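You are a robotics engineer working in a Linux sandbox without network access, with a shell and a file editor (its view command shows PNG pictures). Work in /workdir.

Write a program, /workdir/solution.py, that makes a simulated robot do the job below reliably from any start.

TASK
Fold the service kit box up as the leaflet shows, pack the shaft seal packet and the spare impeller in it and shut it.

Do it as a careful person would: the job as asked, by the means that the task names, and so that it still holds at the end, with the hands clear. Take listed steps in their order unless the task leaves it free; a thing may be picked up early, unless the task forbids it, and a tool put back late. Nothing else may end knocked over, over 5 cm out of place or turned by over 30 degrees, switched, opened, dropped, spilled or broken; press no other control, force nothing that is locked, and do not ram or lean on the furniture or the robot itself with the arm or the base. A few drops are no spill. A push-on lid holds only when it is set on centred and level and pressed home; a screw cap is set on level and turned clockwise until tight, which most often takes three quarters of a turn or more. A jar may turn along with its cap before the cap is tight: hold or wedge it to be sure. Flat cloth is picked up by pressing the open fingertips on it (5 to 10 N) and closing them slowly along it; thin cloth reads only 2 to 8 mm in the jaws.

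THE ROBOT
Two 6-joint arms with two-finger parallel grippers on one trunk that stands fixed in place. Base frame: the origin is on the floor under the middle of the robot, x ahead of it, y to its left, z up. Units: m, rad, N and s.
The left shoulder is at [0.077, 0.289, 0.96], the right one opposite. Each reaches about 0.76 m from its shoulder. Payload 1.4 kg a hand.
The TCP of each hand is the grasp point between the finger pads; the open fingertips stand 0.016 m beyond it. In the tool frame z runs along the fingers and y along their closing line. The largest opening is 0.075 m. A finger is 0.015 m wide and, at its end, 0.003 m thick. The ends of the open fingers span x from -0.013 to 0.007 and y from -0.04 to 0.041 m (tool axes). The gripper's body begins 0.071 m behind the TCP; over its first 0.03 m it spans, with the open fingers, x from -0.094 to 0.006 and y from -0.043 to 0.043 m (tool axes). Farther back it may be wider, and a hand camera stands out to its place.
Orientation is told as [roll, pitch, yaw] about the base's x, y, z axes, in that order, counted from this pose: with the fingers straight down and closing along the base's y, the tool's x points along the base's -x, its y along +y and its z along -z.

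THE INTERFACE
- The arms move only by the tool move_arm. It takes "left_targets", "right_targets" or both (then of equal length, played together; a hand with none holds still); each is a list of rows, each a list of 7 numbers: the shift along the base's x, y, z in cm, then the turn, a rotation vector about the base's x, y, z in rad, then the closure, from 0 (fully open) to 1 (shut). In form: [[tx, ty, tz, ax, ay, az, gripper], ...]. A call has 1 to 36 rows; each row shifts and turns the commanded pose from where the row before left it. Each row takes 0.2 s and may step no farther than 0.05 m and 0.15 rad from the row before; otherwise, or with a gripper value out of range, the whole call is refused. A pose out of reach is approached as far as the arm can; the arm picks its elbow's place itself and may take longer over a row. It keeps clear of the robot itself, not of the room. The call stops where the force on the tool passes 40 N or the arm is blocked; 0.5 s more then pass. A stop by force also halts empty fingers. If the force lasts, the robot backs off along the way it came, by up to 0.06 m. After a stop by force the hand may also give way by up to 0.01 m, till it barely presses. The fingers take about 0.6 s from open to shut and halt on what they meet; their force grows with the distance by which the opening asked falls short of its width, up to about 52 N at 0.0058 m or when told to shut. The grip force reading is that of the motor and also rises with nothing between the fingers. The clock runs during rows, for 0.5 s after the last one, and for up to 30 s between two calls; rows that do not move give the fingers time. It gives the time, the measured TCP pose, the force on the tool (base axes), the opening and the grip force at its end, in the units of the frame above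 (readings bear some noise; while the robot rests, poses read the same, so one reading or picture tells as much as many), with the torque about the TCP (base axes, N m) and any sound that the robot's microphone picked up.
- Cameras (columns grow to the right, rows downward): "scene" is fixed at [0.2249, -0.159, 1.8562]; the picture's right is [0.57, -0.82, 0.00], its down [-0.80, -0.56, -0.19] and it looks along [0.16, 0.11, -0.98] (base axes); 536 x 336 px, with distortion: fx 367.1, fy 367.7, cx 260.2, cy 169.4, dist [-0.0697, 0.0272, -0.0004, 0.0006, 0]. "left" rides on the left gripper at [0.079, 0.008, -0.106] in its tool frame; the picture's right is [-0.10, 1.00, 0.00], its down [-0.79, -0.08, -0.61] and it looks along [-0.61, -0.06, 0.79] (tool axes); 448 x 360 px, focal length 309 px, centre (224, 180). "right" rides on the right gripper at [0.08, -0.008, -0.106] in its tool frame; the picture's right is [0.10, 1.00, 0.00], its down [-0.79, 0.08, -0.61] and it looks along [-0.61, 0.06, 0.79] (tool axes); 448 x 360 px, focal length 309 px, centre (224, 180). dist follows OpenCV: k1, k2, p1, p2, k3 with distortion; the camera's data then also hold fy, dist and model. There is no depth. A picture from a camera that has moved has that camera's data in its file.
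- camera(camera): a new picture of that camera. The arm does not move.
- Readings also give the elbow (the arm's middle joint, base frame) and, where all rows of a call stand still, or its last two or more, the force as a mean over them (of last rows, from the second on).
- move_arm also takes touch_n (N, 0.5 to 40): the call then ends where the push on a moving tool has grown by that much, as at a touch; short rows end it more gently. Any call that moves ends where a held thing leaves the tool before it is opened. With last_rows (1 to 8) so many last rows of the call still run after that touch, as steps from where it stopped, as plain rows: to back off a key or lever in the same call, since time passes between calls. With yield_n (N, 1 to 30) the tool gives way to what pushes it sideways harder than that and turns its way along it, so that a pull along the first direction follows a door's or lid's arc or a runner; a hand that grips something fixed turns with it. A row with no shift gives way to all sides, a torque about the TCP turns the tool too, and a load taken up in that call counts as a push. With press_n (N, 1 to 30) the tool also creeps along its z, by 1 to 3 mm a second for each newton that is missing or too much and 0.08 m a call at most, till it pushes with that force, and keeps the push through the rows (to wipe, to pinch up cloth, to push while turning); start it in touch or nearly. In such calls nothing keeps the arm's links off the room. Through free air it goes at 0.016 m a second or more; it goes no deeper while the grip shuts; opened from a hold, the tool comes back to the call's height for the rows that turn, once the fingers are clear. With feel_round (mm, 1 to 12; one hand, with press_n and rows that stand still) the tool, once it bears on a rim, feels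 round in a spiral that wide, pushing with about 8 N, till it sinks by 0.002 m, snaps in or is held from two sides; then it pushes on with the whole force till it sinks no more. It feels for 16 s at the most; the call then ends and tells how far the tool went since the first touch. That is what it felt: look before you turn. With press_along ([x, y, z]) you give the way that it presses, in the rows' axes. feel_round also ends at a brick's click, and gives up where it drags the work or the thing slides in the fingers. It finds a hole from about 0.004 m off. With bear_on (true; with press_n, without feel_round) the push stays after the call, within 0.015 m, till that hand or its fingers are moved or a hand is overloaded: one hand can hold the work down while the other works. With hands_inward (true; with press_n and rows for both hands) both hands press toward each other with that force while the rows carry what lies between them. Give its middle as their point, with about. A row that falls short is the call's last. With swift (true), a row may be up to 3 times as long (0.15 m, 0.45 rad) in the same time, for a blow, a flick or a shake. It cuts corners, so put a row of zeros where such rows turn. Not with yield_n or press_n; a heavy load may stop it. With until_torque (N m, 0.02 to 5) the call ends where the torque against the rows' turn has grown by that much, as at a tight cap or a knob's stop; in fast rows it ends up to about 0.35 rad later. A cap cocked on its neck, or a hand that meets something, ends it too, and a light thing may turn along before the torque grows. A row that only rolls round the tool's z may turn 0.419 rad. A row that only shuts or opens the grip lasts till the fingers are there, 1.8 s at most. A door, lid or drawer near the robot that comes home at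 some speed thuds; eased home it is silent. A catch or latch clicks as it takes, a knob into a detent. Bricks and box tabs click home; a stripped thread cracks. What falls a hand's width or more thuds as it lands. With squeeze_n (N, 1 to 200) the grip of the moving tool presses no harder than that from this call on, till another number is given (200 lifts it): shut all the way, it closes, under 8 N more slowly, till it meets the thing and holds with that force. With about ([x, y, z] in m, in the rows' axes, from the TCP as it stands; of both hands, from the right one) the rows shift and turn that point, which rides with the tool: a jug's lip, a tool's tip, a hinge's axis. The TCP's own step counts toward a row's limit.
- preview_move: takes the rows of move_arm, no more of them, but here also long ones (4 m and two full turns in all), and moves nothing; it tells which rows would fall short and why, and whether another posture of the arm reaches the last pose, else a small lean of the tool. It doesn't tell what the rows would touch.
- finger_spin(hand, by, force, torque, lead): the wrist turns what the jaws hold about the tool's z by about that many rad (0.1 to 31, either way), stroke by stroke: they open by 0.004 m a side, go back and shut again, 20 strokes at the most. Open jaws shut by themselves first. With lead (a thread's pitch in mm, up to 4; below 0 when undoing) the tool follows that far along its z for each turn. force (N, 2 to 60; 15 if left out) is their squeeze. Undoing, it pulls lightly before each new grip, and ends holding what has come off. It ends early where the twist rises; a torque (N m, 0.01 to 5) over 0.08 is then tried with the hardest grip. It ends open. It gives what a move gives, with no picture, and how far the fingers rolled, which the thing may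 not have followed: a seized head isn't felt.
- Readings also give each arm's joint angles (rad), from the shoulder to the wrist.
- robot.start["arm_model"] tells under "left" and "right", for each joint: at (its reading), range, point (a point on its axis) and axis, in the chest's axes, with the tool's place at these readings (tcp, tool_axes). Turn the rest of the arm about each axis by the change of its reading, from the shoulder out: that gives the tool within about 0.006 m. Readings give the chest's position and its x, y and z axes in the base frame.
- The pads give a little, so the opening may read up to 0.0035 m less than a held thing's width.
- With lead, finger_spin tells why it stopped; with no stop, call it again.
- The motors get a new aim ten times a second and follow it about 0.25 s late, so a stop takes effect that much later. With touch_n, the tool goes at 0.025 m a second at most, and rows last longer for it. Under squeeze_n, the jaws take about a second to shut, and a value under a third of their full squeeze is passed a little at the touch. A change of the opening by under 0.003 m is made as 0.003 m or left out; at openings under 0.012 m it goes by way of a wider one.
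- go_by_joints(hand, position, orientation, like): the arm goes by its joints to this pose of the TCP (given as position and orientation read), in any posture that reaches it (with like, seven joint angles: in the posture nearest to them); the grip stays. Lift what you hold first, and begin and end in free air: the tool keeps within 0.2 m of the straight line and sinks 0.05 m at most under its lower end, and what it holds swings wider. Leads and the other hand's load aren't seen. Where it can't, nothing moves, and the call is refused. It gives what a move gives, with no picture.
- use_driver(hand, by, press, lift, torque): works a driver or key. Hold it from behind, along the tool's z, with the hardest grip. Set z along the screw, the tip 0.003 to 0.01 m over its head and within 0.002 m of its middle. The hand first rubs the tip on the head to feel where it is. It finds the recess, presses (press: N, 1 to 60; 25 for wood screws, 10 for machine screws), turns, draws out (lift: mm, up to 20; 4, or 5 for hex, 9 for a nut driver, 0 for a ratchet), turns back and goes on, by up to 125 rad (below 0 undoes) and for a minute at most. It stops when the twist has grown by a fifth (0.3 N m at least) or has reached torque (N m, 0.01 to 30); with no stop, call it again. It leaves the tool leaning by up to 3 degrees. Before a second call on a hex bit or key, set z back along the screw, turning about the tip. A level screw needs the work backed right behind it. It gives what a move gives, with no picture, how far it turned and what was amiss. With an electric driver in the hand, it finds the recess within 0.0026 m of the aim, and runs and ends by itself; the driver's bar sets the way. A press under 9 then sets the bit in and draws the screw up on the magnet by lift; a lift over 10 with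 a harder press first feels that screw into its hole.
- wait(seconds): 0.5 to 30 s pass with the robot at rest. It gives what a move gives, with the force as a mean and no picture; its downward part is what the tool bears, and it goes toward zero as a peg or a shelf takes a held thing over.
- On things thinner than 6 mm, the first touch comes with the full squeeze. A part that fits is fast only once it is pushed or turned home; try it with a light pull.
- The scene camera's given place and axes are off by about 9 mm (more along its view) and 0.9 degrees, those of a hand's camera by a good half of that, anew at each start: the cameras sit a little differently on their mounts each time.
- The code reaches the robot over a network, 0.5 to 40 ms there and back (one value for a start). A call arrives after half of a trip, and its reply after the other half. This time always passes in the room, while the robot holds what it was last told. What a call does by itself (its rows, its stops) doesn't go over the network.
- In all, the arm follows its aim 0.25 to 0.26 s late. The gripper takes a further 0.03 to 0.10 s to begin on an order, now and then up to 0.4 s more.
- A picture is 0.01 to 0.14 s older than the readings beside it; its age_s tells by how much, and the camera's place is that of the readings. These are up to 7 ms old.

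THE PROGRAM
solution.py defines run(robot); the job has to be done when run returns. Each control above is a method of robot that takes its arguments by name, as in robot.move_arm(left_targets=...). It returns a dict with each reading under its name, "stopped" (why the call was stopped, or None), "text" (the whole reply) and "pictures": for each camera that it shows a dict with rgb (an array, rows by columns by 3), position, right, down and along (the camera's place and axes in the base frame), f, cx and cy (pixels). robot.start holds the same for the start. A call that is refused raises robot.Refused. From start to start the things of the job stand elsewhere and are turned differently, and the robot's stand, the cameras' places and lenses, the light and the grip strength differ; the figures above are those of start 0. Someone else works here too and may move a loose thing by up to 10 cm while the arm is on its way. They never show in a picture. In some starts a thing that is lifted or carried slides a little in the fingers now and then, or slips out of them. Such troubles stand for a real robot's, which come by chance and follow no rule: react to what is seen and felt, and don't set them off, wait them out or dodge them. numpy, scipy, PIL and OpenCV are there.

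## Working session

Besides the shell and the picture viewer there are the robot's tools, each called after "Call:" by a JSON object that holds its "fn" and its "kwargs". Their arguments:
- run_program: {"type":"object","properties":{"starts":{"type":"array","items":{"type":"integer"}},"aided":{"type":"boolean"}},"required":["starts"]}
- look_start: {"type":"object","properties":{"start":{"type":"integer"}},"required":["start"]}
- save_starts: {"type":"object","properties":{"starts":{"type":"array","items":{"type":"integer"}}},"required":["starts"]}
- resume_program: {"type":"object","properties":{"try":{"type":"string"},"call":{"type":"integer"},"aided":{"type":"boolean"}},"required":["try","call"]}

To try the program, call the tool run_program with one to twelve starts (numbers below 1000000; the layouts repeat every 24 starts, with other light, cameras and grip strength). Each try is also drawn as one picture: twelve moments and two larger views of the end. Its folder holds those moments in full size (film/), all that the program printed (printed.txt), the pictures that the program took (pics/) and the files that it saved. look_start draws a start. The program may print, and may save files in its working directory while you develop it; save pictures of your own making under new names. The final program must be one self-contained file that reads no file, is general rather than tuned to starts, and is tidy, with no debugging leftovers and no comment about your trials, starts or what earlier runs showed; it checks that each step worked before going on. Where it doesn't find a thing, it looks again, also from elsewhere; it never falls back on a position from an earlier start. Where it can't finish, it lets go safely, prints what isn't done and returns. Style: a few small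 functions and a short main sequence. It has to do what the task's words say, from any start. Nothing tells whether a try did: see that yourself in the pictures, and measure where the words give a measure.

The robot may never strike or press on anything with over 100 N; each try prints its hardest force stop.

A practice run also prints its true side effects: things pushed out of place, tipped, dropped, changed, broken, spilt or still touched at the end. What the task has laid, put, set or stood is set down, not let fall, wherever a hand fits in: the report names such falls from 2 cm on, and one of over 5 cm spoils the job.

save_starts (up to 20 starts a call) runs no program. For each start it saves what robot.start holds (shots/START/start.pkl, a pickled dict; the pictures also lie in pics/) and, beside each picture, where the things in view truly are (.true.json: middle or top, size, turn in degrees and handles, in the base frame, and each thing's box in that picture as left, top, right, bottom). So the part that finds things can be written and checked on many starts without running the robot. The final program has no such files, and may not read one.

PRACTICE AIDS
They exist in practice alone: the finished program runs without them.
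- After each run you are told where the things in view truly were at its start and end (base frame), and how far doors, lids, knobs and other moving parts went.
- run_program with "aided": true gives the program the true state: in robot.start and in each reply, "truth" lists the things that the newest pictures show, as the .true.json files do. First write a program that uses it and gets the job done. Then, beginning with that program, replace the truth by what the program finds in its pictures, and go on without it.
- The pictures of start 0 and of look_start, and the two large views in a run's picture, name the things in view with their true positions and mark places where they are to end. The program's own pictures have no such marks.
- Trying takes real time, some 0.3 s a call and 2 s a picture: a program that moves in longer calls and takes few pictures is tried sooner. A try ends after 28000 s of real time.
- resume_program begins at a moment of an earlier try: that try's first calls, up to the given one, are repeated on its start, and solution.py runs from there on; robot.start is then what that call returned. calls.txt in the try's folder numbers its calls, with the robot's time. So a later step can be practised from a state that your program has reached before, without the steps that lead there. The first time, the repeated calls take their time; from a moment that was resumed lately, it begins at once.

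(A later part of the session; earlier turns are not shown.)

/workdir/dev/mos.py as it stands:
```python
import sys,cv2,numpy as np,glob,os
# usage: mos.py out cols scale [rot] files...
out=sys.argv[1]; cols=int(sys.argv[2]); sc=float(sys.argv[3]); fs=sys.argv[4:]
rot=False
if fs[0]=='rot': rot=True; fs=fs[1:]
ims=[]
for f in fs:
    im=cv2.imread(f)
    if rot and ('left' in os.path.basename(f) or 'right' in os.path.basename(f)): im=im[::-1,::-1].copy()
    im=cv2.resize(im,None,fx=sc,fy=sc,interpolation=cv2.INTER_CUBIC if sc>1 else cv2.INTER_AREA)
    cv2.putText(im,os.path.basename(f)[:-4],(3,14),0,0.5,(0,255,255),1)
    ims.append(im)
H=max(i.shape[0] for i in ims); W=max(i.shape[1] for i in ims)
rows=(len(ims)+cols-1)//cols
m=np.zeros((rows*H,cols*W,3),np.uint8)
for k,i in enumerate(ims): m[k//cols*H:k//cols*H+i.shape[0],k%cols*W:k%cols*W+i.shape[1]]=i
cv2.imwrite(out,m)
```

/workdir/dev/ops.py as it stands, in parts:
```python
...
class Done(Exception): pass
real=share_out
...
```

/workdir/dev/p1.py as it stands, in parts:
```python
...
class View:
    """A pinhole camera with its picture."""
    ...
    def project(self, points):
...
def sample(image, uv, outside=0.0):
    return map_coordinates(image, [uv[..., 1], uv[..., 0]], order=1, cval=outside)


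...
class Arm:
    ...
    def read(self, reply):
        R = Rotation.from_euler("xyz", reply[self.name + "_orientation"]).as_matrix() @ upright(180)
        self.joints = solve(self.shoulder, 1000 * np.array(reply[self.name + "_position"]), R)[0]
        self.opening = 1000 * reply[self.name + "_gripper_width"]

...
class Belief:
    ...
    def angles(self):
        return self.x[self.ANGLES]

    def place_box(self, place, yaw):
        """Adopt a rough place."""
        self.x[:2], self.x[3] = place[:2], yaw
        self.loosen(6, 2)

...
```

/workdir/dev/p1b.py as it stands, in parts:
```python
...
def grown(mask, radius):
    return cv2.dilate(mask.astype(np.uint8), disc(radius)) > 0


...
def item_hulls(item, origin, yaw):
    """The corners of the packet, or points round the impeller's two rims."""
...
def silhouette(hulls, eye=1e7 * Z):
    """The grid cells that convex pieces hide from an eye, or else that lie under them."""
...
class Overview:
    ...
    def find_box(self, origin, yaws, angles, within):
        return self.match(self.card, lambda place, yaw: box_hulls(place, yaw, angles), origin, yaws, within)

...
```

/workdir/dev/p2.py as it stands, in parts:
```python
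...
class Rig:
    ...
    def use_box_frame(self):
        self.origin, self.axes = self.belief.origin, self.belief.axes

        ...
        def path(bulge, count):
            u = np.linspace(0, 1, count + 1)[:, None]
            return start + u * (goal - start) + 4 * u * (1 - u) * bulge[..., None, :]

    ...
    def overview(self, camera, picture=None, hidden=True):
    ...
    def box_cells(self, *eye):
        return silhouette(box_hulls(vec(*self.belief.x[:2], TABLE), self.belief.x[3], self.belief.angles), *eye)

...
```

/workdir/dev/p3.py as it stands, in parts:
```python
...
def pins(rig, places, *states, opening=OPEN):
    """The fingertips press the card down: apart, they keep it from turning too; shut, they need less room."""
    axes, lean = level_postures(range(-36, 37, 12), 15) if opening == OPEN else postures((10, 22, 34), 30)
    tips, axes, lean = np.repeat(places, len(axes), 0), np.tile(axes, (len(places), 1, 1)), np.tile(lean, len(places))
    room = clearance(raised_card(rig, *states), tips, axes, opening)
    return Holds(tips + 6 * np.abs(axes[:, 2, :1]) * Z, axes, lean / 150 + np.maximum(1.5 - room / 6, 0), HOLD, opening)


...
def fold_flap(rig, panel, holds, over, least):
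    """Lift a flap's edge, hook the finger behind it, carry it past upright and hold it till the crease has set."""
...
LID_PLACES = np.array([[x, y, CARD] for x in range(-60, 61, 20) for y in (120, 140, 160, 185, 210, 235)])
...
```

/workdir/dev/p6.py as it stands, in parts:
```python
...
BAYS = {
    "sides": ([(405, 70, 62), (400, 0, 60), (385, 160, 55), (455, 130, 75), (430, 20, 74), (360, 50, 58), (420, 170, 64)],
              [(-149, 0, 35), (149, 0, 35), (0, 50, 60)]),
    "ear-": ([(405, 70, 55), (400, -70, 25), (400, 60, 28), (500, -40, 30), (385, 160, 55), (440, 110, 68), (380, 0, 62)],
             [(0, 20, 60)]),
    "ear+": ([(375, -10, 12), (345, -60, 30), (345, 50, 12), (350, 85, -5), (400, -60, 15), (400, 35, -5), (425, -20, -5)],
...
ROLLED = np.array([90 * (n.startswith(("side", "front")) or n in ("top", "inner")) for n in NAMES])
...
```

```bash
cd /workdir; cat dev/last.sh; cut -c1-190 runs/111_start21/log.txt | sed 's/| est.*//' | tail -175
```

```text
#!/bin/bash
# prints log of newest run and makes a mosaic of its pictures
cd /workdir; R=$(ls -d runs/*/ | sort -V | tail -1); echo $R
cat $R/log.txt 2>/dev/null | grep -v "^    \|^  File\|^resume\|^Traceback\|stops so far.: [0-9]*.\]" | cut -c1-260 | tail -${4:-80}
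python3 dev/mos.py dev/out/m.png ${1:-4} ${2:-0.9} rot $(ls $R/pics/*.png | grep -v /000_ | tail -${3:-12})
look right 0.91
81 dragged [ 1.8 -4.7  0.3  1.4 -3.7  0.3] box[418  96 742] 65 t0
looks [0.53, 0.96]
right [ 1.1  0.9 24.1] (0, 0, -6, -28) hold [40. 20.  3.] [  0.   0. -10.] [-8.7  5.   0. ]
look left 0.79
89 hold l:41,21,2 P0,1,-18 w74.7 g0
look right 1.0
92 at edge r:-137,1,1 P6,0,-5 w75.0 g0
94 lifted r:-130,0,24 P9,0,1 w75.0 g0 s-=25
95 released r:-152,1,4 P0,-0,0 w75.0 g0 s-=8
110 held r:-58,1,29 P4,-0,-2 w26.3 g2 fe-=-2 s-=136 be-=-2
119 held r:-51,0,16 P4,-0,-10 w25.7 g0 fe-=-63 s-=156 be-=-63
coarse side- 90.0
fine 0.99 89
124 == sm box[419  96 742] 65 t0 fe-=-32 s-=92 be-=-32 
left [ 1.3  0.7 17.2] (0, 180, 0, -28) hold [-20.   40.    6.5] [ 5.9 -0.  -8.1] [-8.1  0.  -5.9]
look right 0.98
127 hold r:-24,43,1 P0,-0,-17 w74.7 g0
look left 0.99
130 at edge l:137,-2,1 P-6,0,-3 w75.0 g1
132 lifted l:129,-1,27 P-10,-0,3 w75.0 g0 s+=29
133 released l:152,-0,4 P0,0,0 w74.9 g0 s+=11
148 held l:56,-0,32 P-3,-0,-4 w26.3 g0 be+=-3 s+=136 fe+=-3
156 held l:47,-0,18 P-4,1,-11 w26.0 g0 be+=-68 s+=158 fe+=-69
coarse side+ 85.0
fine 0.96 87
161 == sp box[419  96 741] 65 t0 fe-=-32 s-=92 be-=-32 be+=-34 s+=92 fe+=-34 
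right [ 0.7  0.9 55.3] (180, 12, 8, 148) hold [ 40. 160.   3.] [  0.   0. -10.] [-7.1  7.1  0. ]
look left 0.79
164 hold l:40,161,2 P0,1,-20 w74.9 g0
look right 0.9
168 nipped r:-102,-106,38 P-0,-0,-0 w2.5 g18 fe-=-24 s-=90
171 held r:-67,-40,40 P-1,-0,2 w2.5 g18 fe-=148 s-=89
coarse front ear- 90.0
fine 0.93 90
177 == em box[419  96 742] 65 t0 fe-=88 s-=89 be-=-32 be+=-34 s+=92 fe+=-34 
bring ear+ [423.5  88.2  64.2] [374.5  -9.9  12.1]
see packet scene [ 769.4 -191.9] 92 0.97
see impeller scene [ 631.7 -231.1] 0 1.0
slide left 1.46 [-86.5  -9.6  26.5] [-109.6    1.4    0. ] -52
look left 0.82
183 nipped l:-86,-8,22 P0,0,1 w2.3 g25
184 hold l:-86,-8,22 P0,0,1 w2.3 g24
185 slid l:-169,62,26 P-0,0,2 w2.3 g25 box[374  -1 742] 13 t0
look 0.69
right [  0.8   1.  103.2] (0, 0, 8, 148) hold [ 60. 210.   3.] [  0.   0. -10.] [-8.7  5.   0. ]
look left 0.0
look left 0.85
look left 0.78
196 hold l:60,211,2 P-0,1,-18 w74.7 g0
look right 0.94
200 nipped r:105,-106,38 P-0,-0,0 w2.6 g19 s+=91 fe+=-28
203 held r:68,-41,38 P0,-1,3 w2.6 g20 s+=89 fe+=147
coarse front ear+ 95.0
fine 0.7 95
209 == ep box[374  -2 742] 13 t0 fe-=88 s-=89 be-=-32 bk=-1 be+=-34 s+=89 fe+=87 
bring front [377.1  -9.6  11.6] [411.5  60.6  26.9]
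see packet scene [ 770.3 -192. ] 100 0.98
see impeller scene [ 631.9 -231.2] 0 1.0
slide left 1.46 [-86.5  -9.6  26.5] [47.8 61.8  0. ] 15
look left 0.65
215 nipped l:-87,-8,22 P0,-0,0 w2.3 g23
216 hold l:-87,-8,22 P0,-0,0 w2.3 g24
217 slid l:-33,29,25 P0,0,-0 w2.3 g24 box[408  65 744] 27 t1
look 0.85
right [ 1.2  0.7 40.6] (-12, 0, 6, -28) hold [ 0.  55.   6.5] [-0.  -5.9 -8.1] [ 0.   8.1 -5.9]
look left 0.92
224 hold l:-4,60,3 P0,-0,-19 w75.0 g0 box[408  65 741] 27 t0 bk=0
look right 0.87
227 at edge r:-12,-182,-0 P0,6,-5 w75.0 g0
229 lifted r:-13,-137,65 P-0,3,-1 w75.0 g0 in=13 tp=52 fr=13
230 released r:-13,-196,5 P-0,-0,-1 w75.0 g0 in=-0 tp=24 fr=0
241 held r:-12,-74,89 P1,1,-1 w36.8 g0 in=9 tp=49 fr=65
coarse front 50.0
fine 0.93 49
246 == front box[409  64 741] 27 t0 fe-=88 s-=88 in=1 tp=25 fr=34 be-=-32 be+=-34 s+=89 fe+=87 
right [ 1.3  0.7 32.6] (0, 0, 6, 20) hold [-25.   55.    4.2] [-1.  -1.8 -9.8] [-4.9 -8.5  2.1]
look left 0.76
249 hold l:-25,59,2 P-1,-0,-20 w74.9 g0
look right 0.0
look right 0.49
look right 0.78
277 held r:-4,-35,3 P-0,-3,-3 w36.8 g1 fe-=90 s-=90 in=61 tp=98 fr=90 s+=90 fe+=90
278 pinched r:-4,-31,3 P-0,-3,-3 w26.3 g11 in=64 tp=96
279 pinched r:-3,-40,3 P-0,-2,-4 w8.6 g39 in=109 tp=71
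   ! 281 ['heard: click, click']
281 eased r:-4,-56,18 P0,-0,2 w9.7 g2 in=100 tp=80
282 slid r:-7,-55,2 P-0,-0,-11 w9.7 g3 in=95 tp=85
284 eased r:-4,-56,16 P-0,-0,3 w9.1 g17
286 topped r:-6,-56,54 P0,0,-14 w1.2 g0 in=94
coarse front 95.0
fine 0.9 90
291 == roll box[409  63 741] 27 t0 fe-=90 s-=90 in=94 tp=85 fr=90 be-=-32 be+=-34 s+=90 fe+=90 
left [ 0.7  0.7 23.7] (0, 12, 8, 148) hold [-86.5 -28.8  26.5] [ 0.   5.  -8.7] [-0.  -8.7 -5. ]
look right 0.87
295 nipped r:-90,-28,23 P-1,-1,3 w2.3 g26
296 hold r:-90,-28,23 P-1,-1,3 w2.3 g26
look left 0.89
300 nipped l:104,107,37 P-0,0,1 w2.5 g20 be+=-25
303 held l:63,50,37 P1,-1,2 w3.2 g24 box[405  65 742] 29 t0 be+=139 s+=89
coarse back ear+ 90.0
fine 0.86 88
310 == bp box[408  64 742] 28 t0 fe-=90 s-=90 in=94 tp=85 fr=90 be-=-32 be+=82 s+=89 fe+=90 
right [ 0.7  1.  22.4] (180, 12, 8, 148) hold [ 60. 210.   3.] [  0.   0. -10.] [-9.7  2.6  0. ]
look left 0.69
313 hold l:60,211,1 P-0,1,-18 w74.5 g0
look right 0.77
317 nipped r:-104,110,36 P-0,-1,2 w2.3 g26 be-=-25
320 held r:-65,38,39 P-1,0,3 w2.3 g26 box[408  65 745] 28 t1 ld=2 be-=148 bk=-1
coarse back ear- 90.0
fine 0.74 90
326 == bm box[408  64 742] 28 t0 fe-=90 ld=1 s-=89 in=94 tp=85 fr=90 be-=88 be+=82 s+=89 fe+=90 
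left [ 1.2  0.7 23.5] (0, 180, 0, -28) hold [-20.  120.    5.4] [ 0.   4.1 -9.1] [-0.  -9.1 -4.1]
look right 0.82
329 hold r:-25,120,2 P-0,-1,-15 w74.9 g0 bk=-0
look left 0.75
332 at edge l:1,314,-1 P0,-6,-3 w75.0 g2
334 lifted l:2,310,27 P0,-11,-0 w75.0 g3 fl=1 ld=9
335 released l:-0,330,3 P0,-0,0 w74.6 g0 ld=0
347 held l:-1,263,31 P-0,-0,-1 w25.6 g0
coarse flap 25.0
fine 0.93 20
351 SETBACK the flap does not stay folded l:28,293,187 P-0,-0,1 w75.0 g0
again [409.7  48.2 740. ] 26.980452795135445 0.93
left [ 1.4  0.7 26.6] (0, 180, 6, -28) hold [-20.  120.    5.4] [ 0.   4.1 -9.1] [-0.  -9.1 -4.1]
look right 0.68
355 hold r:-24,121,2 P-0,-1,-15 w74.9 g0
look left 0.83
358 released l:0,329,3 P-0,-0,0 w75.0 g0
370 held l:-0,263,32 P-0,-0,-0 w27.6 g0
coarse flap 25.0
fine 0.97 19
374 SETBACK the flap does not stay folded l:27,291,187 P0,-0,-0 w75.0 g0
again [409.6  47.3 740. ] 26.776660128112155 0.92
left [ 1.5  0.7 29.8] (0, 180, 12, -18) hold [-20.  120.    5.4] [ 0.   4.1 -9.1] [-0.  -9.1 -4.1]
look right 0.69
378 hold r:-24,122,2 P-0,-1,-15 w74.9 g0
look left 0.84
381 released l:1,330,5 P-0,-0,-0 w75.0 g0
393 held l:-0,262,33 P0,-0,1 w27.0 g0
coarse flap 30.0
fine 0.96 24
397 SETBACK the flap does not stay folded l:27,291,187 P-0,-0,-1 w75.0 g0
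again [409.3  46.9 740. ] 26.585950391418496 0.93
left [ 1.6  0.7 23.5] (0, 180, 0, -28) hold [-20.  120.    5.4] [ 0.   4.1 -9.1] [-0.  -9.1 -4.1]
look right 0.68
401 hold r:-25,121,2 P-0,-1,-15 w74.9 g0
look left 0.86
404 released l:-1,330,3 P-0,-0,0 w75.0 g0
416 held l:-1,263,31 P0,-0,0 w27.0 g0
coarse flap 30.0
fine 0.97 23
420 SETBACK the flap does not stay folded l:26,291,188 P0,-0,-1 w74.7 g0
Traceback (most recent call last):
  File "/workdir/dev/devkit.py", line 54, in staged
    f(rig); spy.take(spy.wait(seconds=0.5)); show(rig,'== '+f.__name__,est=True)
    ~^^^^^
  File "solution.py", line 16, in f
    def f(g): attempt(g,*step[1:])
              ~~~~~~~^^^^^^^^^^^^^
  File "/workdir/dev/p6.py", line 219, in attempt
    raise setback
  File "/workdir/dev/p6.py", line 215, in attempt
    return step(rig, *arguments)
  File "/workdir/dev/p6.py", line 159, in fold_lid_flap
    fold_flap(rig, "flap", pins(rig, LID_PLACES, {"flap": 105}), 105, 35)
    ~~~~~~~~~^^^^^^^^^^^^^^^^^^^^^^^^^^^^^^^^^^^^^^^^^^^^^^^^^^^^^^^^^^^^
  File "/workdir/dev/p3.py", line 505, in fold_flap
    inspect(rig, name, panel, set_after(over), least)
    ~~~~~~~^^^^^^^^^^^^^^^^^^^^^^^^^^^^^^^^^^^^^^^^^^
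  File "/workdir/dev/p3.py", line 339, in inspect
    raise Stuck(f"the {panel} does not stay folded")
p1.Stuck: the flap does not stay folded

420 failed l:26,291,188 P0,-0,-1 w74.7 g0 r:-273,-298,187 P0,-0,-1 w75.0 g0 box[408  64 742] 27 t0 fe-=90 s-=89 in=94 tp=85 fr=90 be-=88 be+=82 s+=89 fe+=90 
```

```bash
cd /workdir; ls -l --time-style=full-iso dev/ck/111*.key | awk '{print $7,$9}' | sort; ls -ld --time-style=full-iso runs/111*/ runs/111*/*.* | awk '{print $7,$9}'; nproc; cut -c1-190 runs/111_start1/log.txt | sed 's/| est.*//' | grep -v '^look' | tail -90
```

```text
11:12:53.793159732 dev/ck/111_start21_surv.key
11:12:55.904180612 dev/ck/111_start1_surv.key
11:12:58.161237906 dev/ck/111_start21_room.key
11:14:02.041282207 dev/ck/111_start1_room.key
11:18:01.848991940 dev/ck/111_start1_sm.key
11:18:15.570937455 dev/ck/111_start21_sm.key
11:20:19.740284888 dev/ck/111_start1_sp.key
11:20:37.352977245 dev/ck/111_start21_sp.key
11:22:01.838206194 dev/ck/111_start1_em.key
11:22:30.256494850 dev/ck/111_start21_em.key
11:24:43.555378653 dev/ck/111_start1_ep.key
11:25:22.631830893 dev/ck/111_start21_ep.key
11:27:20.588914902 dev/ck/111_start1_front.key
11:27:59.378891317 dev/ck/111_start21_front.key
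11:31:16.363566581 dev/ck/111_start21_roll.key
11:33:28.993896086 dev/ck/111_start21_bp.key
11:35:27.763677476 dev/ck/111_start21_bm.key
11:30:59.595343454 runs/111_start1/
00:00:00.000000000 runs/111_start1/calls.txt
00:00:00.000000000 runs/111_start1/film.png
11:30:08.299341291 runs/111_start1/log.txt
11:30:08.315341291 runs/111_start1/pics.pkl
11:11:37.095883204 runs/111_start1/printed.txt
11:11:36.727499400 runs/111_start1/solution.py
11:41:30.671370072 runs/111_start21/
00:00:00.000000000 runs/111_start21/calls.txt
00:00:00.000000000 runs/111_start21/film.png
11:40:48.951368312 runs/111_start21/log.txt
11:40:48.971368313 runs/111_start21/pics.pkl
11:11:35.484122571 runs/111_start21/printed.txt
11:11:35.115628907 runs/111_start21/solution.py
2
113 == sm box[412  75 741] 57 t0 be-=-25 s-=90 fe-=-25 
left [ 1.3  0.7 17.2] (0, 180, 0, -28) hold [-20.   40.    6.5] [ 5.9 -0.  -8.1] [-8.1  0.  -5.9]
116 hold r:-25,42,1 P0,0,-17 w74.8 g0
119 at edge l:137,-1,1 P-6,-0,-4 w75.1 g0
121 lifted l:129,-1,26 P-10,-0,2 w75.1 g0 s+=27
122 released l:151,-1,4 P0,0,-1 w75.1 g0 s+=10
137 held l:56,-1,31 P-3,-0,-4 w26.2 g1 be+=-5 s+=137 fe+=-5
144 held l:49,-1,19 P-4,0,-11 w25.8 g0 be+=-60 s+=155 fe+=-60
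coarse side+ 85.0
fine 0.86 86
149 == sp box[412  74 741] 57 t0 be-=-25 be+=-30 s-=90 s+=91 fe-=-25 fe+=-30 
right [ 0.8  0.9 39.3] (180, 6, 8, 148) hold [ 40. 210.   3.] [  0.   0. -10.] [5.  8.7 0. ]
152 hold l:40,211,3 P0,0,-21 w74.8 g0
156 nipped r:-99,-108,38 P-0,0,1 w2.4 g16 fe-=-17
159 held r:-66,-42,41 P-0,0,0 w2.4 g19 fe-=148
coarse front ear- 90.0
fine 0.91 90
165 == em box[412  74 742] 57 t0 be-=-25 be+=-30 s-=90 s+=91 fe-=88 fe+=-30 
bring ear+ [409.1  78.7  58.2] [374.5  -9.9  12.1]
see packet scene [ 517.  -238.6] 172 0.97
see impeller scene [ 578.6 -159.5] 0 0.86
slide left 1.46 [-86.5  -9.6  26.5] [-93.6 -17.3   0. ] -46
175 nipped l:-87,-7,22 P0,-0,2 w2.4 g25
176 hold l:-87,-7,22 P0,0,2 w2.4 g25
177 slid l:-160,37,25 P-0,0,1 w2.4 g25 box[381 -13 742] 11 t0
right [ 0.8  1.  88.5] (0, 0, 8, 148) hold [ 20. 210.   3.] [  0.   0. -10.] [-8.7  5.   0. ]
184 hold l:20,209,3 P-0,-0,-19 w74.8 g0
188 nipped r:102,-108,36 P0,0,-1 w2.4 g20 fe+=-23
191 held r:69,-44,39 P-0,-0,3 w2.4 g20 s+=90 fe+=147
coarse front ear+ 90.0
fine 0.87 90
197 == ep box[381 -13 742] 11 t0 bk=-1 be-=-25 be+=-30 s-=89 s+=89 fe-=88 fe+=87 
bring front [376.8 -12.9  12. ] [411.5  60.6  26.9]
see packet scene [ 516.9 -238.6] 172 0.97
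see impeller scene [ 578.5 -159.6] 0 0.9
slide left 1.46 [-86.5  -9.6  26.5] [49.3 64.6  0. ] 15
203 nipped l:-87,-8,22 P-0,-0,0 w2.4 g25
204 hold l:-87,-8,22 P-0,-0,0 w2.4 g25
205 slid l:-30,35,26 P-0,-0,0 w2.4 g25 box[417  60 744] 26 t1
right [ 1.2  0.7 40.6] (-12, 0, 6, -28) hold [ 0.  55.   6.5] [-0.  -5.9 -8.1] [ 0.   8.1 -5.9]
212 hold l:-4,60,3 P-0,0,-16 w74.8 g0 box[417  60 741] 26 t0 bk=0
215 at edge r:-12,-182,-1 P0,6,-4 w74.8 g2
217 lifted r:-11,-137,68 P0,4,-2 w74.5 g1 fr=16 tp=50 in=13
218 released r:-12,-196,5 P-0,-0,-1 w74.5 g0 fr=2 tp=24 in=-0
229 held r:-12,-73,89 P0,1,-1 w37.4 g0 fr=67 tp=46 in=8
coarse front 50.0
fine 0.94 50
234 == front box[417  60 741] 26 t0 be-=-25 be+=-30 s-=88 s+=89 fr=35 fe-=88 tp=25 fe+=87 in=1 
right [ 1.4  0.7 32.6] (0, 0, 6, 20) hold [-25.   55.    4.2] [-1.  -1.8 -9.8] [-4.9 -8.5  2.1]
237 hold l:-26,57,2 P-0,-0,-17 w74.8 g0
243 SETBACK the box's outline is not to be seen l:-27,57,2 P0,0,-16 w74.8 g0
again [413.9  61.2 740. ] 26.231236567319005 0.94
right [ 1.7  0.7 32.6] (0, 0, 6, 20) hold [-25.   55.    4.2] [-1.  -1.8 -9.8] [-4.9 -8.5  2.1]
249 hold l:-27,57,2 P0,0,-16 w74.8 g0
255 SETBACK the box's outline is not to be seen l:-24,60,2 P0,0,-16 w74.8 g0
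again [413.2  61.3 740. ] 25.5698302231112 0.93
right [ 1.7  0.7 25.5] (-15, 0, 12, 20) hold [-25.   55.    4.2] [-1.  -1.8 -9.8] [-4.9 -8.5  2.1]
261 hold l:-27,57,2 P0,1,-15 w75.1 g0
267 SETBACK the box's outline is not to be seen l:-24,58,2 P0,0,-16 w75.1 g0
again [412.   59.6 740. ] 24.396804219890008 0.94
right [ 1.9  0.7 32.6] (0, 0, 6, 20) hold [-25.   55.    4.2] [-1.  -1.8 -9.8] [-4.9 -8.5  2.1]
273 hold l:-27,57,2 P0,0,-16 w75.1 g0
279 SETBACK the box's outline is not to be seen l:-27,59,2 P0,1,-16 w75.1 g0
Traceback (most recent call last):
  File "/workdir/dev/devkit.py", line 54, in staged
    f(rig); spy.take(spy.wait(seconds=0.5)); show(rig,'== '+f.__name__,est=True)
    ~^^^^^
  File "solution.py", line 16, in f
    def f(g): attempt(g,*step[1:])
              ~~~~~~~^^^^^^^^^^^^^
  File "/workdir/dev/p6.py", line 219, in attempt
    raise setback
  File "/workdir/dev/p6.py", line 215, in attempt
    return step(rig, *arguments)
  File "/workdir/dev/p6.py", line 155, in fold_inner
    roll_front(rig, pins(rig, FRONT_HOLDS))
    ~~~~~~~~~~^^^^^^^^^^^^^^^^^^^^^^^^^^^^^
  File "/workdir/dev/p3.py", line 626, in roll_front
    name, choice = team_up(rig, choices, route, [(lean / 35) ** 2 + abs(slide) / 300 - tilt / 50
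                   ~~~~~~~^^^^^^^^^^^^^^^^^^^^^^^^^^^^^^^^^^^^^^^^^^^^^^^^^^^^^^^^^^^^^^^^^^^^^^
  File "/workdir/dev/p3.py", line 321, in team_up
    approach(rig, name, tips[i, 0], axes[i, 0])
    ~~~~~~~~^^^^^^^^^^^^^^^^^^^^^^^^^^^^^^^^^^^
  File "/workdir/dev/p3.py", line 180, in approach
    raise Stuck("the box's outline is not to be seen")
p1.Stuck: the box's outline is not to be seen

279 failed l:-27,59,2 P0,1,-16 w75.1 g0 r:1,-214,69 P-0,-0,0 w75.1 g0 box[418  59 741] 26 t0 be-=-25 be+=-30 s-=88 s+=89 fr=35 fe-=88 tp=25 fe+=87 
```

```bash
cd /workdir; cat dev/ops.py | head -60; grep -n "look" runs/111_start1/log.txt | tail -14; python3 dev/mos.py dev/out/m.png 4 0.9 rot $(ls runs/111_start1/pics/*.png | tail -4)
```

```text
"plan scores of every step at a pose"
import sys,os; sys.path.insert(0,'/workdir/dev')
os.environ['OMP_NUM_THREADS']=os.environ['OPENBLAS_NUM_THREADS']='1'
from p5 import *
import p3,p5,pickle,time,builtins
class Done(Exception): pass
real=share_out
def team(*a): raise Done(real(*a)[0])
p3.share_out=team
g=pickle.load(open('/workdir/dev/ck/030_start21_calib.pkl','rb'))[0]
def route_score(rig,name,choices,route):
    routes=[route(*c) for c in choices]
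    s=rate(rig,name,np.array([[s.place for s in r] for r in routes]),np.array([[s.axes for s in r] for r in routes]),np.array([s.force for s in routes[0]]),SHUT)[0]-[(c[2]/35)**2+abs(c[0])/300 for c in choices]
    g.acc.append(s.max())
    if len(g.acc)==2: raise Done(sum(g.acc))
    return choices[s.argmax()]
p5.best_route=route_score
EP=np.r_[BASE_PLACES[::2],LID_PLACES[::2]]
def packs(g):
    g.items={}
    raise Done(2*min(grasp_paths(g,n,'right',PACKED[n][None],(0,180))[2].max() for n in SIZES))
def shut(g): g.acc=[]; shut_lid(g)
OPS=[('side-',lambda g:fold_flap(g,'side-',pins(g,BASE_PLACES,{'side-':152}),152),{'side-':89,'front ear-':-30,'back ear-':-30}),
('side+',lambda g:fold_flap(g,'side+',pins(g,BASE_PLACES,{'side+':152}),152),{'side+':89,'front ear+':-30,'back ear+':-30}),
('fe+',lambda g:fold_ear(g,1,-1,pins(g,EP,{'front ear+':141})),{'front ear+':88}),
('fe-',lambda g:fold_ear(g,-1,-1,pins(g,EP,{'front ear-':141})),{'front ear-':88}),
('front',lambda g:fold_flap(g,'front',pins(g,FRONT_HOLDS),92),{'front':50}),
('roll',lambda g:roll_front(g,pins(g,FRONT_HOLDS)),{'front':90,'top':90,'inner':90}),
('be+',lambda g:fold_ear(g,1,1,grips(g)),{'back ear+':88}),
('be-',lambda g:fold_ear(g,-1,1,pins(g,EP,{'back ear-':141})),{'back ear-':88}),
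('flap',lambda g:fold_flap(g,'flap',pins(g,LID_PLACES,{'flap':105}),105),{'flap':53}),
('wing-',lambda g:fold_flap(g,'wing-',pins(g,LID_PLACES,{'wing-':138}),152),{'wing-':94}),
('wing+',lambda g:fold_flap(g,'wing+',pins(g,WING_HOLDS*[-1,1,1],{'wing+':138},opening=SHUT),152),{'wing+':94}),
('lift',lift_lid,{'back':41}),('pack',packs,{}),('shut',shut,{})]
def scores(p,only=None,times=None):
    g.belief.x[:2]=p[:2]; g.belief.x[2]=TABLE; g.belief.x[3]=p[2]; g.belief.angles[:]=0; g.use_box_frame(); o=[]
    for n,f,after in OPS:
        t=time.time()
        if only is None or n in only:
            try: f(g)
            except Done as e: o.append(e.args[0])
        else: o.append(np.nan)
        if times is not None: times.append(round(time.time()-t,2))
        for k,v in after.items(): g.belief.expect(k,v,1)
    return o
if __name__=='__main__':
    np.set_printoptions(precision=2,suppress=True,linewidth=200)
    print([n for n,_,_ in OPS])
    for p in sys.argv[1:]:
        T=[]; print(p,np.array(scores([*map(float,p.split(','))],times=T))); 
    print(T)
119:look right 0.0
120:look right 0.0
124:look left 0.83
126:look right 0.0
127:look right 0.78
128:look right 0.0
132:look left 0.83
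134:look right 0.0
135:look right 0.72
136:look right 0.0
140:look left 0.88
142:look right 0.0
143:look right 0.82
144:look right 0.0
```

View /workdir/dev/out/m.png

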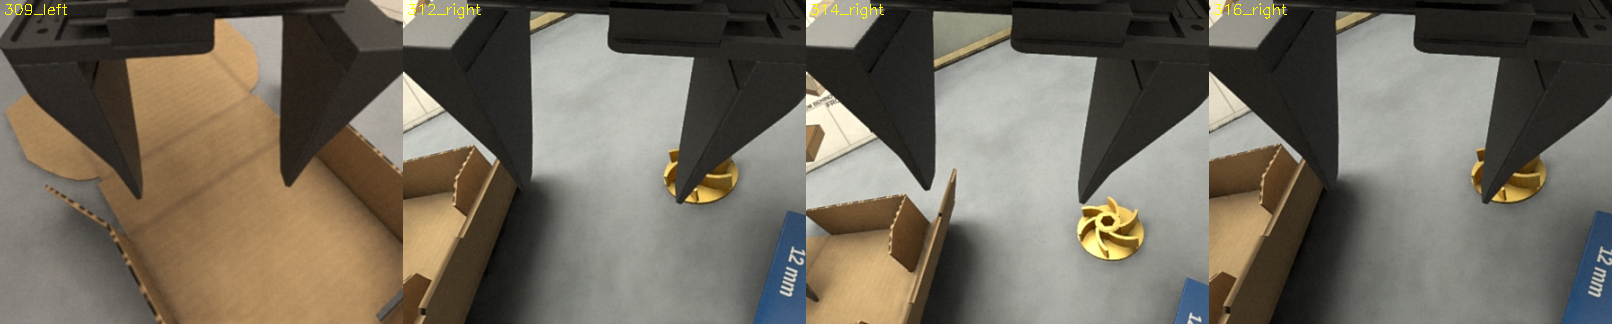

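```bash
cd /workdir; head -5 runs/111_start21/calls.txt; for f in $(ls -tr dev/ck/111_start21*.key); do echo $f $(head -1 $f); done; sed -n 125,178p runs/111_start21/calls.txt | cut -c1-110; ps aux | head -20
```

```text
1 2.0 s move_arm
2 4.0 s move_arm
3 4.0 s camera
4 7.2 s move_arm
5 7.2 s camera
dev/ck/111_start21_surv.key 4.689999999999999858e+01
dev/ck/111_start21_room.key 4.870000000000000284e+01
dev/ck/111_start21_sm.key 2.016999999999999886e+02
dev/ck/111_start21_sp.key 2.666000000000000227e+02
dev/ck/111_start21_em.key 3.130000000000000000e+02
dev/ck/111_start21_ep.key 3.870000000000000000e+02
dev/ck/111_start21_front.key 4.588000000000000114e+02
dev/ck/111_start21_roll.key 5.398999999999999773e+02
dev/ck/111_start21_bp.key 5.942999999999999545e+02
dev/ck/111_start21_bm.key 6.433999999999999773e+02
125 205.9 s move_arm
126 205.9 s camera
127 209.7 s move_arm
128 212.2 s move_arm
129 212.2 s camera
130 216.2 s move_arm
131 223.9 s move_arm
132 224.9 s move_arm
133 227.4 s move_arm
134 228.5 s move_arm
135 229.7 s move_arm
136 230.8 s move_arm
137 231.9 s move_arm
138 233.0 s move_arm
139 234.0 s move_arm
140 234.9 s move_arm
141 235.8 s move_arm
142 236.8 s move_arm
143 237.7 s move_arm
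144 238.6 s move_arm
145 239.5 s move_arm
146 240.4 s move_arm
147 241.4 s move_arm
148 242.3 s move_arm
149 243.8 s move_arm
150 244.8 s move_arm
151 245.7 s move_arm
152 246.6 s move_arm
153 247.5 s move_arm
154 248.5 s move_arm
155 249.4 s move_arm
156 253.1 s move_arm
157 257.3 s move_arm
158 257.3 s camera
159 260.1 s move_arm
160 265.6 s move_arm
161 266.6 s wait
162 269.1 s move_arm
163 269.1 s camera
164 272.9 s move_arm
165 275.6 s move_arm
166 275.6 s camera
167 277.3 s move_arm
168 282.2 s move_arm
169 290.0 s move_arm
170 297.7 s move_arm
171 298.6 s move_arm
172 302.4 s move_arm
173 304.4 s move_arm
174 304.4 s camera
175 308.0 s move_arm
176 312.0 s move_arm
177 313.0 s wait
178 313.1 s camera
USER       PID %CPU %MEM    VSZ   RSS TTY      STAT START   TIME COMMAND
root         1  0.2  0.3  66476 14308 ?        S<Ll 01:27   1:39 /process_api --firecracker-init --addr 0.0.0.0:2024 --max-ws-buffer-size 32768 --block-local-connections --log-vsock-port 5002 --control-vsock-port 5001 --listen-vsock-port 2024 --tcp-readiness-only --auth-required
root         2  0.0  0.0      0     0 ?        S    01:27   0:00 [kthreadd]
root         3  0.0  0.0      0     0 ?        S    01:27   0:00 [pool_workqueue_release]
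root         4  0.0  0.0      0     0 ?        I<   01:27   0:00 [kworker/R-rcu_gp]
root         5  0.0  0.0      0     0 ?        I<   01:27   0:00 [kworker/R-sync_wq]
root         6  0.0  0.0      0     0 ?        I<   01:27   0:00 [kworker/R-kvfree_rcu_reclaim]
root         7  0.0  0.0      0     0 ?        I<   01:27   0:00 [kworker/R-slub_flushwq]
root         8  0.0  0.0      0     0 ?        I<   01:27   0:00 [kworker/R-netns]
root        10  0.0  0.0      0     0 ?        I<   01:27   0:00 [kworker/0:0H-kblockd]
root        13  0.0  0.0      0     0 ?        I<   01:27   0:00 [kworker/R-mm_percpu_wq]
root        14  0.0  0.0      0     0 ?        S    01:27   0:00 [ksoftirqd/0]
root        15  0.0  0.0      0     0 ?        I    01:27   0:05 [rcu_preempt]
root        16  0.0  0.0      0     0 ?        S    01:27   0:00 [rcu_exp_par_gp_kthread_worker/0]
root        17  0.0  0.0      0     0 ?        S    01:27   0:00 [rcu_exp_gp_kthread_worker]
root        18  0.0  0.0      0     0 ?        S    01:27   0:00 [migration/0]
root        19  0.0  0.0      0     0 ?        I<   01:27   0:00 [kworker/R-vmap_drain]
root        20  0.0  0.0      0     0 ?        I<   01:27   0:00 [kworker/R-vmap_drain_helpers]
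root        21  0.0  0.0      0     0 ?        S    01:27   0:00 [cpuhp/0]
root        22  0.0  0.0      0     0 ?        S    01:27   0:00 [cpuhp/1]
```

```bash
cd /workdir; cat > dev/ed.py <<'E'
def sub(f,a,b):
    f='/workdir/dev/'+f+'.py'; s=open(f).read(); assert s.count(a)==1,(f,s.count(a),a); open(f,'w').write(s.replace(a,b))
E
cat > dev/t20.py <<'E'
import sys; sys.path.insert(0,'/workdir/dev')
import ops,p3,pickle
from p6 import *
np.set_printoptions(precision=2,suppress=True,linewidth=200)
g=ops.g; g.retries=0; g.leaflet_lean=np.zeros(3); g.leaflet_distance=np.full(GRID.shape[:2],999.); g.table_depth=np.full(GRID.shape[:2],999.)
def team(*a):
    r=ops.real(*a); raise ops.Done((r[0],r[1],a[-1].tips[r[3]],np.array(r[4])))
p3.share_out=team
for panel,over in (('flap',105),('wing-',138)):
  for p in BAYS[panel][0]:
    o=[]
    for lo in (160,185,210):
        g.belief.x[:4]=p[0],p[1],TABLE,p[2]; g.belief.angles[:]=ROLLED+88*np.array(['back ear' in n for n in NAMES])+53*np.array([n=='flap' and panel!='flap' for n in NAMES]); g.use_box_frame()
        try: fold_flap(g,panel,pins(g,LID_PLACES[LID_PLACES[:,1]>=lo],{panel:over}),over if over<110 else 152,0)
        except ops.Done as e: r=e.args[0]; o.append(f'{r[0]:.2f} {r[1][0]} {r[2][:2]} {r[3]}')
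    print(panel,p,*o,sep=' | ')
E
python3 dev/t20.py; grep -h -B1 -A4 "at edge l:.*,31[0-9]," runs/*/log.txt | grep -v look | cut -c1-120 | tail -40
```

```text
flap | (412, 60, 27) | 1.80 l [-40. 160.] [ 1.22  0.75 25.88] | 0.94 l [-60. 185.] [ 1.22  0.75 22.63] | 0.02 l [-40. 210.] [ 1.1   0.53 23.88]
flap | (405, -60, 25) | 1.76 l [-40. 160.] [ 1.18  0.74 25.88] | 0.58 l [-60. 185.] [ 1.18  0.55 21.45] | -0.51 l [ 20. 210.] [ 0.84 -0.01  9.62]
flap | (405, 95, 28) | 1.81 l [-40. 160.] [ 1.23  0.75 25.88] | 0.95 l [-60. 185.] [ 1.23  0.75 22.63] | 0.03 l [-40. 210.] [ 1.11  0.53 23.88]
flap | (420, 110, 40) | 1.73 l [  0. 160.] [ 1.1   0.75 21.82] | 0.71 l [-60. 185.] [ 1.07  0.71 22.26] | -0.19 l [-40. 210.] [ 1.1   0.33 23.88]
flap | (500, -50, 22) | 1.79 l [-40. 160.] [ 1.22  0.73 24.25] | 0.96 l [-60. 185.] [ 1.19  0.76 22.96] | 0.02 l [-20. 210.] [ 0.97  0.3  10.53]
flap | (490, 50, 28) | 1.81 l [-40. 160.] [ 1.23  0.73 24.25] | 0.97 l [-60. 185.] [ 1.21  0.76 22.96] | -0.00 l [-40. 210.] [ 1.1   0.52 23.88]
flap | (420, -60, 40) | 1.65 l [  0. 160.] [ 1.03  0.73 21.82] | 0.36 l [ 20. 185.] [0.95 0.78 9.33] | 0.09 l [-20. 210.] [ 0.92  0.42 10.53]
wing- | (485, 0, 39) | 1.98 r [ 60. 235.] [ 1.09  0.89 26.12] | 1.98 r [ 60. 235.] [ 1.09  0.89 26.12] | 1.98 r [ 60. 235.] [ 1.09  0.89 26.12]
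wing- | (440, -80, 42) | 1.76 r [ 60. 210.] [ 0.88  0.88 33.17] | 1.76 r [ 60. 210.] [ 0.88  0.88 33.17] | 1.76 r [ 60. 210.] [ 0.88  0.88 33.17]
wing- | (445, 110, 45) | 1.73 r [ 60. 210.] [ 0.81  0.92 31.66] | 1.73 r [ 60. 210.] [ 0.81  0.92 31.66] | 1.73 r [ 60. 210.] [ 0.81  0.92 31.66]
wing- | (480, 130, 55) | 1.85 r [ 60. 210.] [ 0.94  0.91 24.76] | 1.85 r [ 60. 210.] [ 0.94  0.91 24.76] | 1.85 r [ 60. 210.] [ 0.94  0.91 24.76]
wing- | (560, -50, 29) | 1.67 r [ 60. 235.] [ 0.92  0.98 21.45] | 1.67 r [ 60. 235.] [ 0.92  0.98 21.45] | 1.67 r [ 60. 235.] [ 0.92  0.98 21.45]
wing- | (560, 10, 36) | 1.79 r [ 40. 235.] [ 0.98  0.8  24.84] | 1.79 r [ 40. 235.] [ 0.98  0.8  24.84] | 1.79 r [ 40. 235.] [ 0.98  0.8  24.84]
wing- | (510, -70, 32) | 1.95 r [ 60. 235.] [ 1.06  0.89 26.3 ] | 1.95 r [ 60. 235.] [ 1.06  0.89 26.3 ] | 1.95 r [ 60. 235.] [ 1.06  0.89 26.3 ]
351 at edge l:2,313,-0 P-1,-5,-6 w75.0 g2
353 lifted l:1,300,32 P-0,-9,-3 w75.0 g3 fl=45
354 released l:-0,329,5 P0,0,0 w74.6 g0 fl=21
366 held l:1,267,33 P-0,-3,1 w25.2 g1 fl=99
370 == flap box[390 -32 741] 20 t0 fl=56 fe-=90 s-=89 in=94 tp=85 fr=90 be-=89 be+=86 s+=89 fe+=90 | est[390.3 -40.5 745
--
332 at edge l:1,314,-1 P0,-6,-3 w75.0 g2
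334 lifted l:2,310,27 P0,-11,-0 w75.0 g3 fl=1 ld=9
335 released l:-0,330,3 P0,-0,0 w74.6 g0 ld=0
347 held l:-1,263,31 P-0,-0,-1 w25.6 g0
coarse flap 25.0
```

```bash
cd /workdir; grep -B5 "at edge l:2,313" runs/*/log.txt | cut -c1-160; grep -n "flap" dev/snap/*.py | grep pins | head
```

```text
runs/095_start21/log.txt-[(array([32. , 13.2,  6.8]), (-161.0, 0)), (array([-39.5,   9.8,   5.8]), (-27.0, 0))]
runs/095_start21/log.txt-345 == pack2 box[390 -32 741] 20 t0 fe-=90 s-=89 in=94 tp=85 fr=90 be-=89 be+=87 s+=89 fe+=90 | est[386.6 -41.3 745.2  17.8] s-=89 s+=9
runs/095_start21/log.txt-left [ 1.   0.8 29.8] (0, 180, 18, -28) hold [-40.  167.    6.5] [ 4.2  4.2 -8.1] [-5.7 -5.7 -5.9]
runs/095_start21/log.txt-348 hold 0.90 r:-46,164,1 P1,1,-19 w75.0 g0
runs/095_start21/log.txt-look 0.78
runs/095_start21/log.txt:351 at edge l:2,313,-0 P-1,-5,-6 w75.0 g2
```

```bash
cd /workdir; cat > dev/t21.py <<'E'
import sys,pickle,json,glob; sys.path.insert(0,'/workdir/dev')
from p6 import *
np.set_printoptions(precision=2,suppress=True,linewidth=200)
class R: pass
for k in list(range(0,24,2))+[29,48,53,77,101,125,149,173]:
    r=R(); r.start=pickle.load(open(f'shots/{k}/start.pkl','rb')); g=Rig(r); T={}
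    for f in glob.glob(f'shots/{k}/pics/*.true.json'):
        d=json.load(open(f)); d=d if isinstance(d,list) else d['things']
        for x in d: T[x['name']]=x
    if 'spare impeller' not in T: continue
    b=T['service kit box']; c=np.array(b['centre'])*1000; c[2]=TABLE
    o=g.overview('scene',r.start['pictures']['scene'])
    pl,yaw,ag=o.find_box(c,b['yaw']+np.arange(-4,5,2),g.belief.angles,80)
    g.belief.place_box(c,b['yaw']); g.scene_shift=c-pl; g.use_box_frame()
    p=r.start['pictures']['scene']; o=g.overview('scene',p); v=View(p,1000*np.array(p['position'])+g.scene_shift)
    L=np.log(gaussian_filter(v.rgb,(0.7,0.7,0))+4); yel=sample(L[...,1]-(L[...,0]+L[...,2])/2,v.project(GRID))
    im=silhouette(item_hulls('impeller',np.array(T['spare impeller']['centre'])*1000,0),o.eye)&o.seen
    box=~grown(~g.box_cells(o.eye),3)&o.seen; tab=o.seen&(np.abs(o.warmth)<0.04)&(o.lightness>-0.4)
    y0=np.median(yel[tab])
    if im.sum()>20: print(k,'imp',np.percentile(yel[im]-y0,[10,30,50,90]),'card',np.percentile(yel[box]-y0,[1,50,99]),'tab',np.percentile(yel[tab]-y0,[1,99]))
E
python3 dev/t21.py
```

```text
0 imp [0.03 0.09 0.11 0.14] card [0.03 0.06 0.08] tab [-0.02  0.02]
2 imp [0.02 0.1  0.16 0.22] card [0.03 0.05 0.06] tab [-0.01  0.01]
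4 imp [0.02 0.03 0.04 0.09] card [0.03 0.05 0.06] tab [-0.    0.01]
6 imp [0.06 0.13 0.2  0.27] card [0.04 0.06 0.07] tab [-0.01  0.01]
8 imp [0.05 0.12 0.16 0.2 ] card [0.03 0.06 0.07] tab [-0.01  0.01]
10 imp [0.01 0.09 0.18 0.35] card [0.04 0.06 0.07] tab [-0.01  0.01]
12 imp [0.03 0.13 0.19 0.24] card [-0.    0.05  0.06] tab [-0.    0.01]
14 imp [0.02 0.07 0.09 0.19] card [0.03 0.06 0.07] tab [-0.01  0.01]
16 imp [0.02 0.1  0.16 0.21] card [0.03 0.06 0.07] tab [-0.01  0.01]
18 imp [0.   0.02 0.05 0.15] card [0.04 0.05 0.06] tab [-0.01  0.01]
20 imp [0.01 0.03 0.07 0.15] card [0.02 0.04 0.05] tab [-0.01  0.01]
22 imp [0.02 0.03 0.04 0.07] card [0.03 0.05 0.06] tab [-0.01  0.01]
29 imp [0.03 0.06 0.08 0.12] card [0.03 0.06 0.06] tab [-0.    0.01]
48 imp [0.03 0.08 0.11 0.15] card [0.03 0.06 0.07] tab [-0.01  0.01]
53 imp [0.03 0.06 0.07 0.11] card [0.03 0.06 0.07] tab [-0.01  0.01]
77 imp [-0. -0. -0.  0.] card [0.03 0.08 0.11] tab [-0.01  0.04]
101 imp [0.04 0.07 0.09 0.13] card [0.03 0.05 0.06] tab [-0.    0.01]
125 imp [0.   0.03 0.04 0.07] card [0.03 0.06 0.07] tab [-0.01  0.01]
149 imp [0.06 0.12 0.16 0.19] card [0.03 0.06 0.07] tab [-0.    0.01]
173 imp [0.03 0.04 0.05 0.1 ] card [0.03 0.06 0.07] tab [-0.01  0.01]
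```

```bash
cd /workdir; ls runs/109*/pics runs/096*/pics runs/095*/pics | head -60; python3 dev/mos.py dev/out/m.png 4 0.9 rot $(ls runs/109*/pics/*.png | grep -v 000_ | head -2) $(ls runs/095*/pics/*.png | tail -2)
```

```text
runs/095_start21/pics:
340_scene.json
340_scene.png
341_scene.json
341_scene.png
342_scene.json
342_scene.png
343_scene.json
343_scene.png
347_right.json
347_right.png
350_right.json
350_right.png
354_right.json
354_right.png
357_right.json
357_right.png
362_right.json
362_right.png
367_scene.json
367_scene.png
369_right.json
369_right.png
374_scene.json
374_scene.png
377_right.json
377_right.png
380_right.json
380_right.png
384_right.json
384_right.png
387_right.json
387_right.png
392_right.json
392_right.png
396_right.json
396_right.png
399_right.json
399_right.png
401_scene.json
401_scene.png
404_right.json
404_right.png
407_left.json
407_left.png
427_scene.json
427_scene.png
430_right.json
430_right.png
433_left.json
433_left.png
462_scene.json
462_scene.png
465_left.json
465_left.png
468_right.json
468_right.png

runs/096_start21/pics:
468_left.json
```

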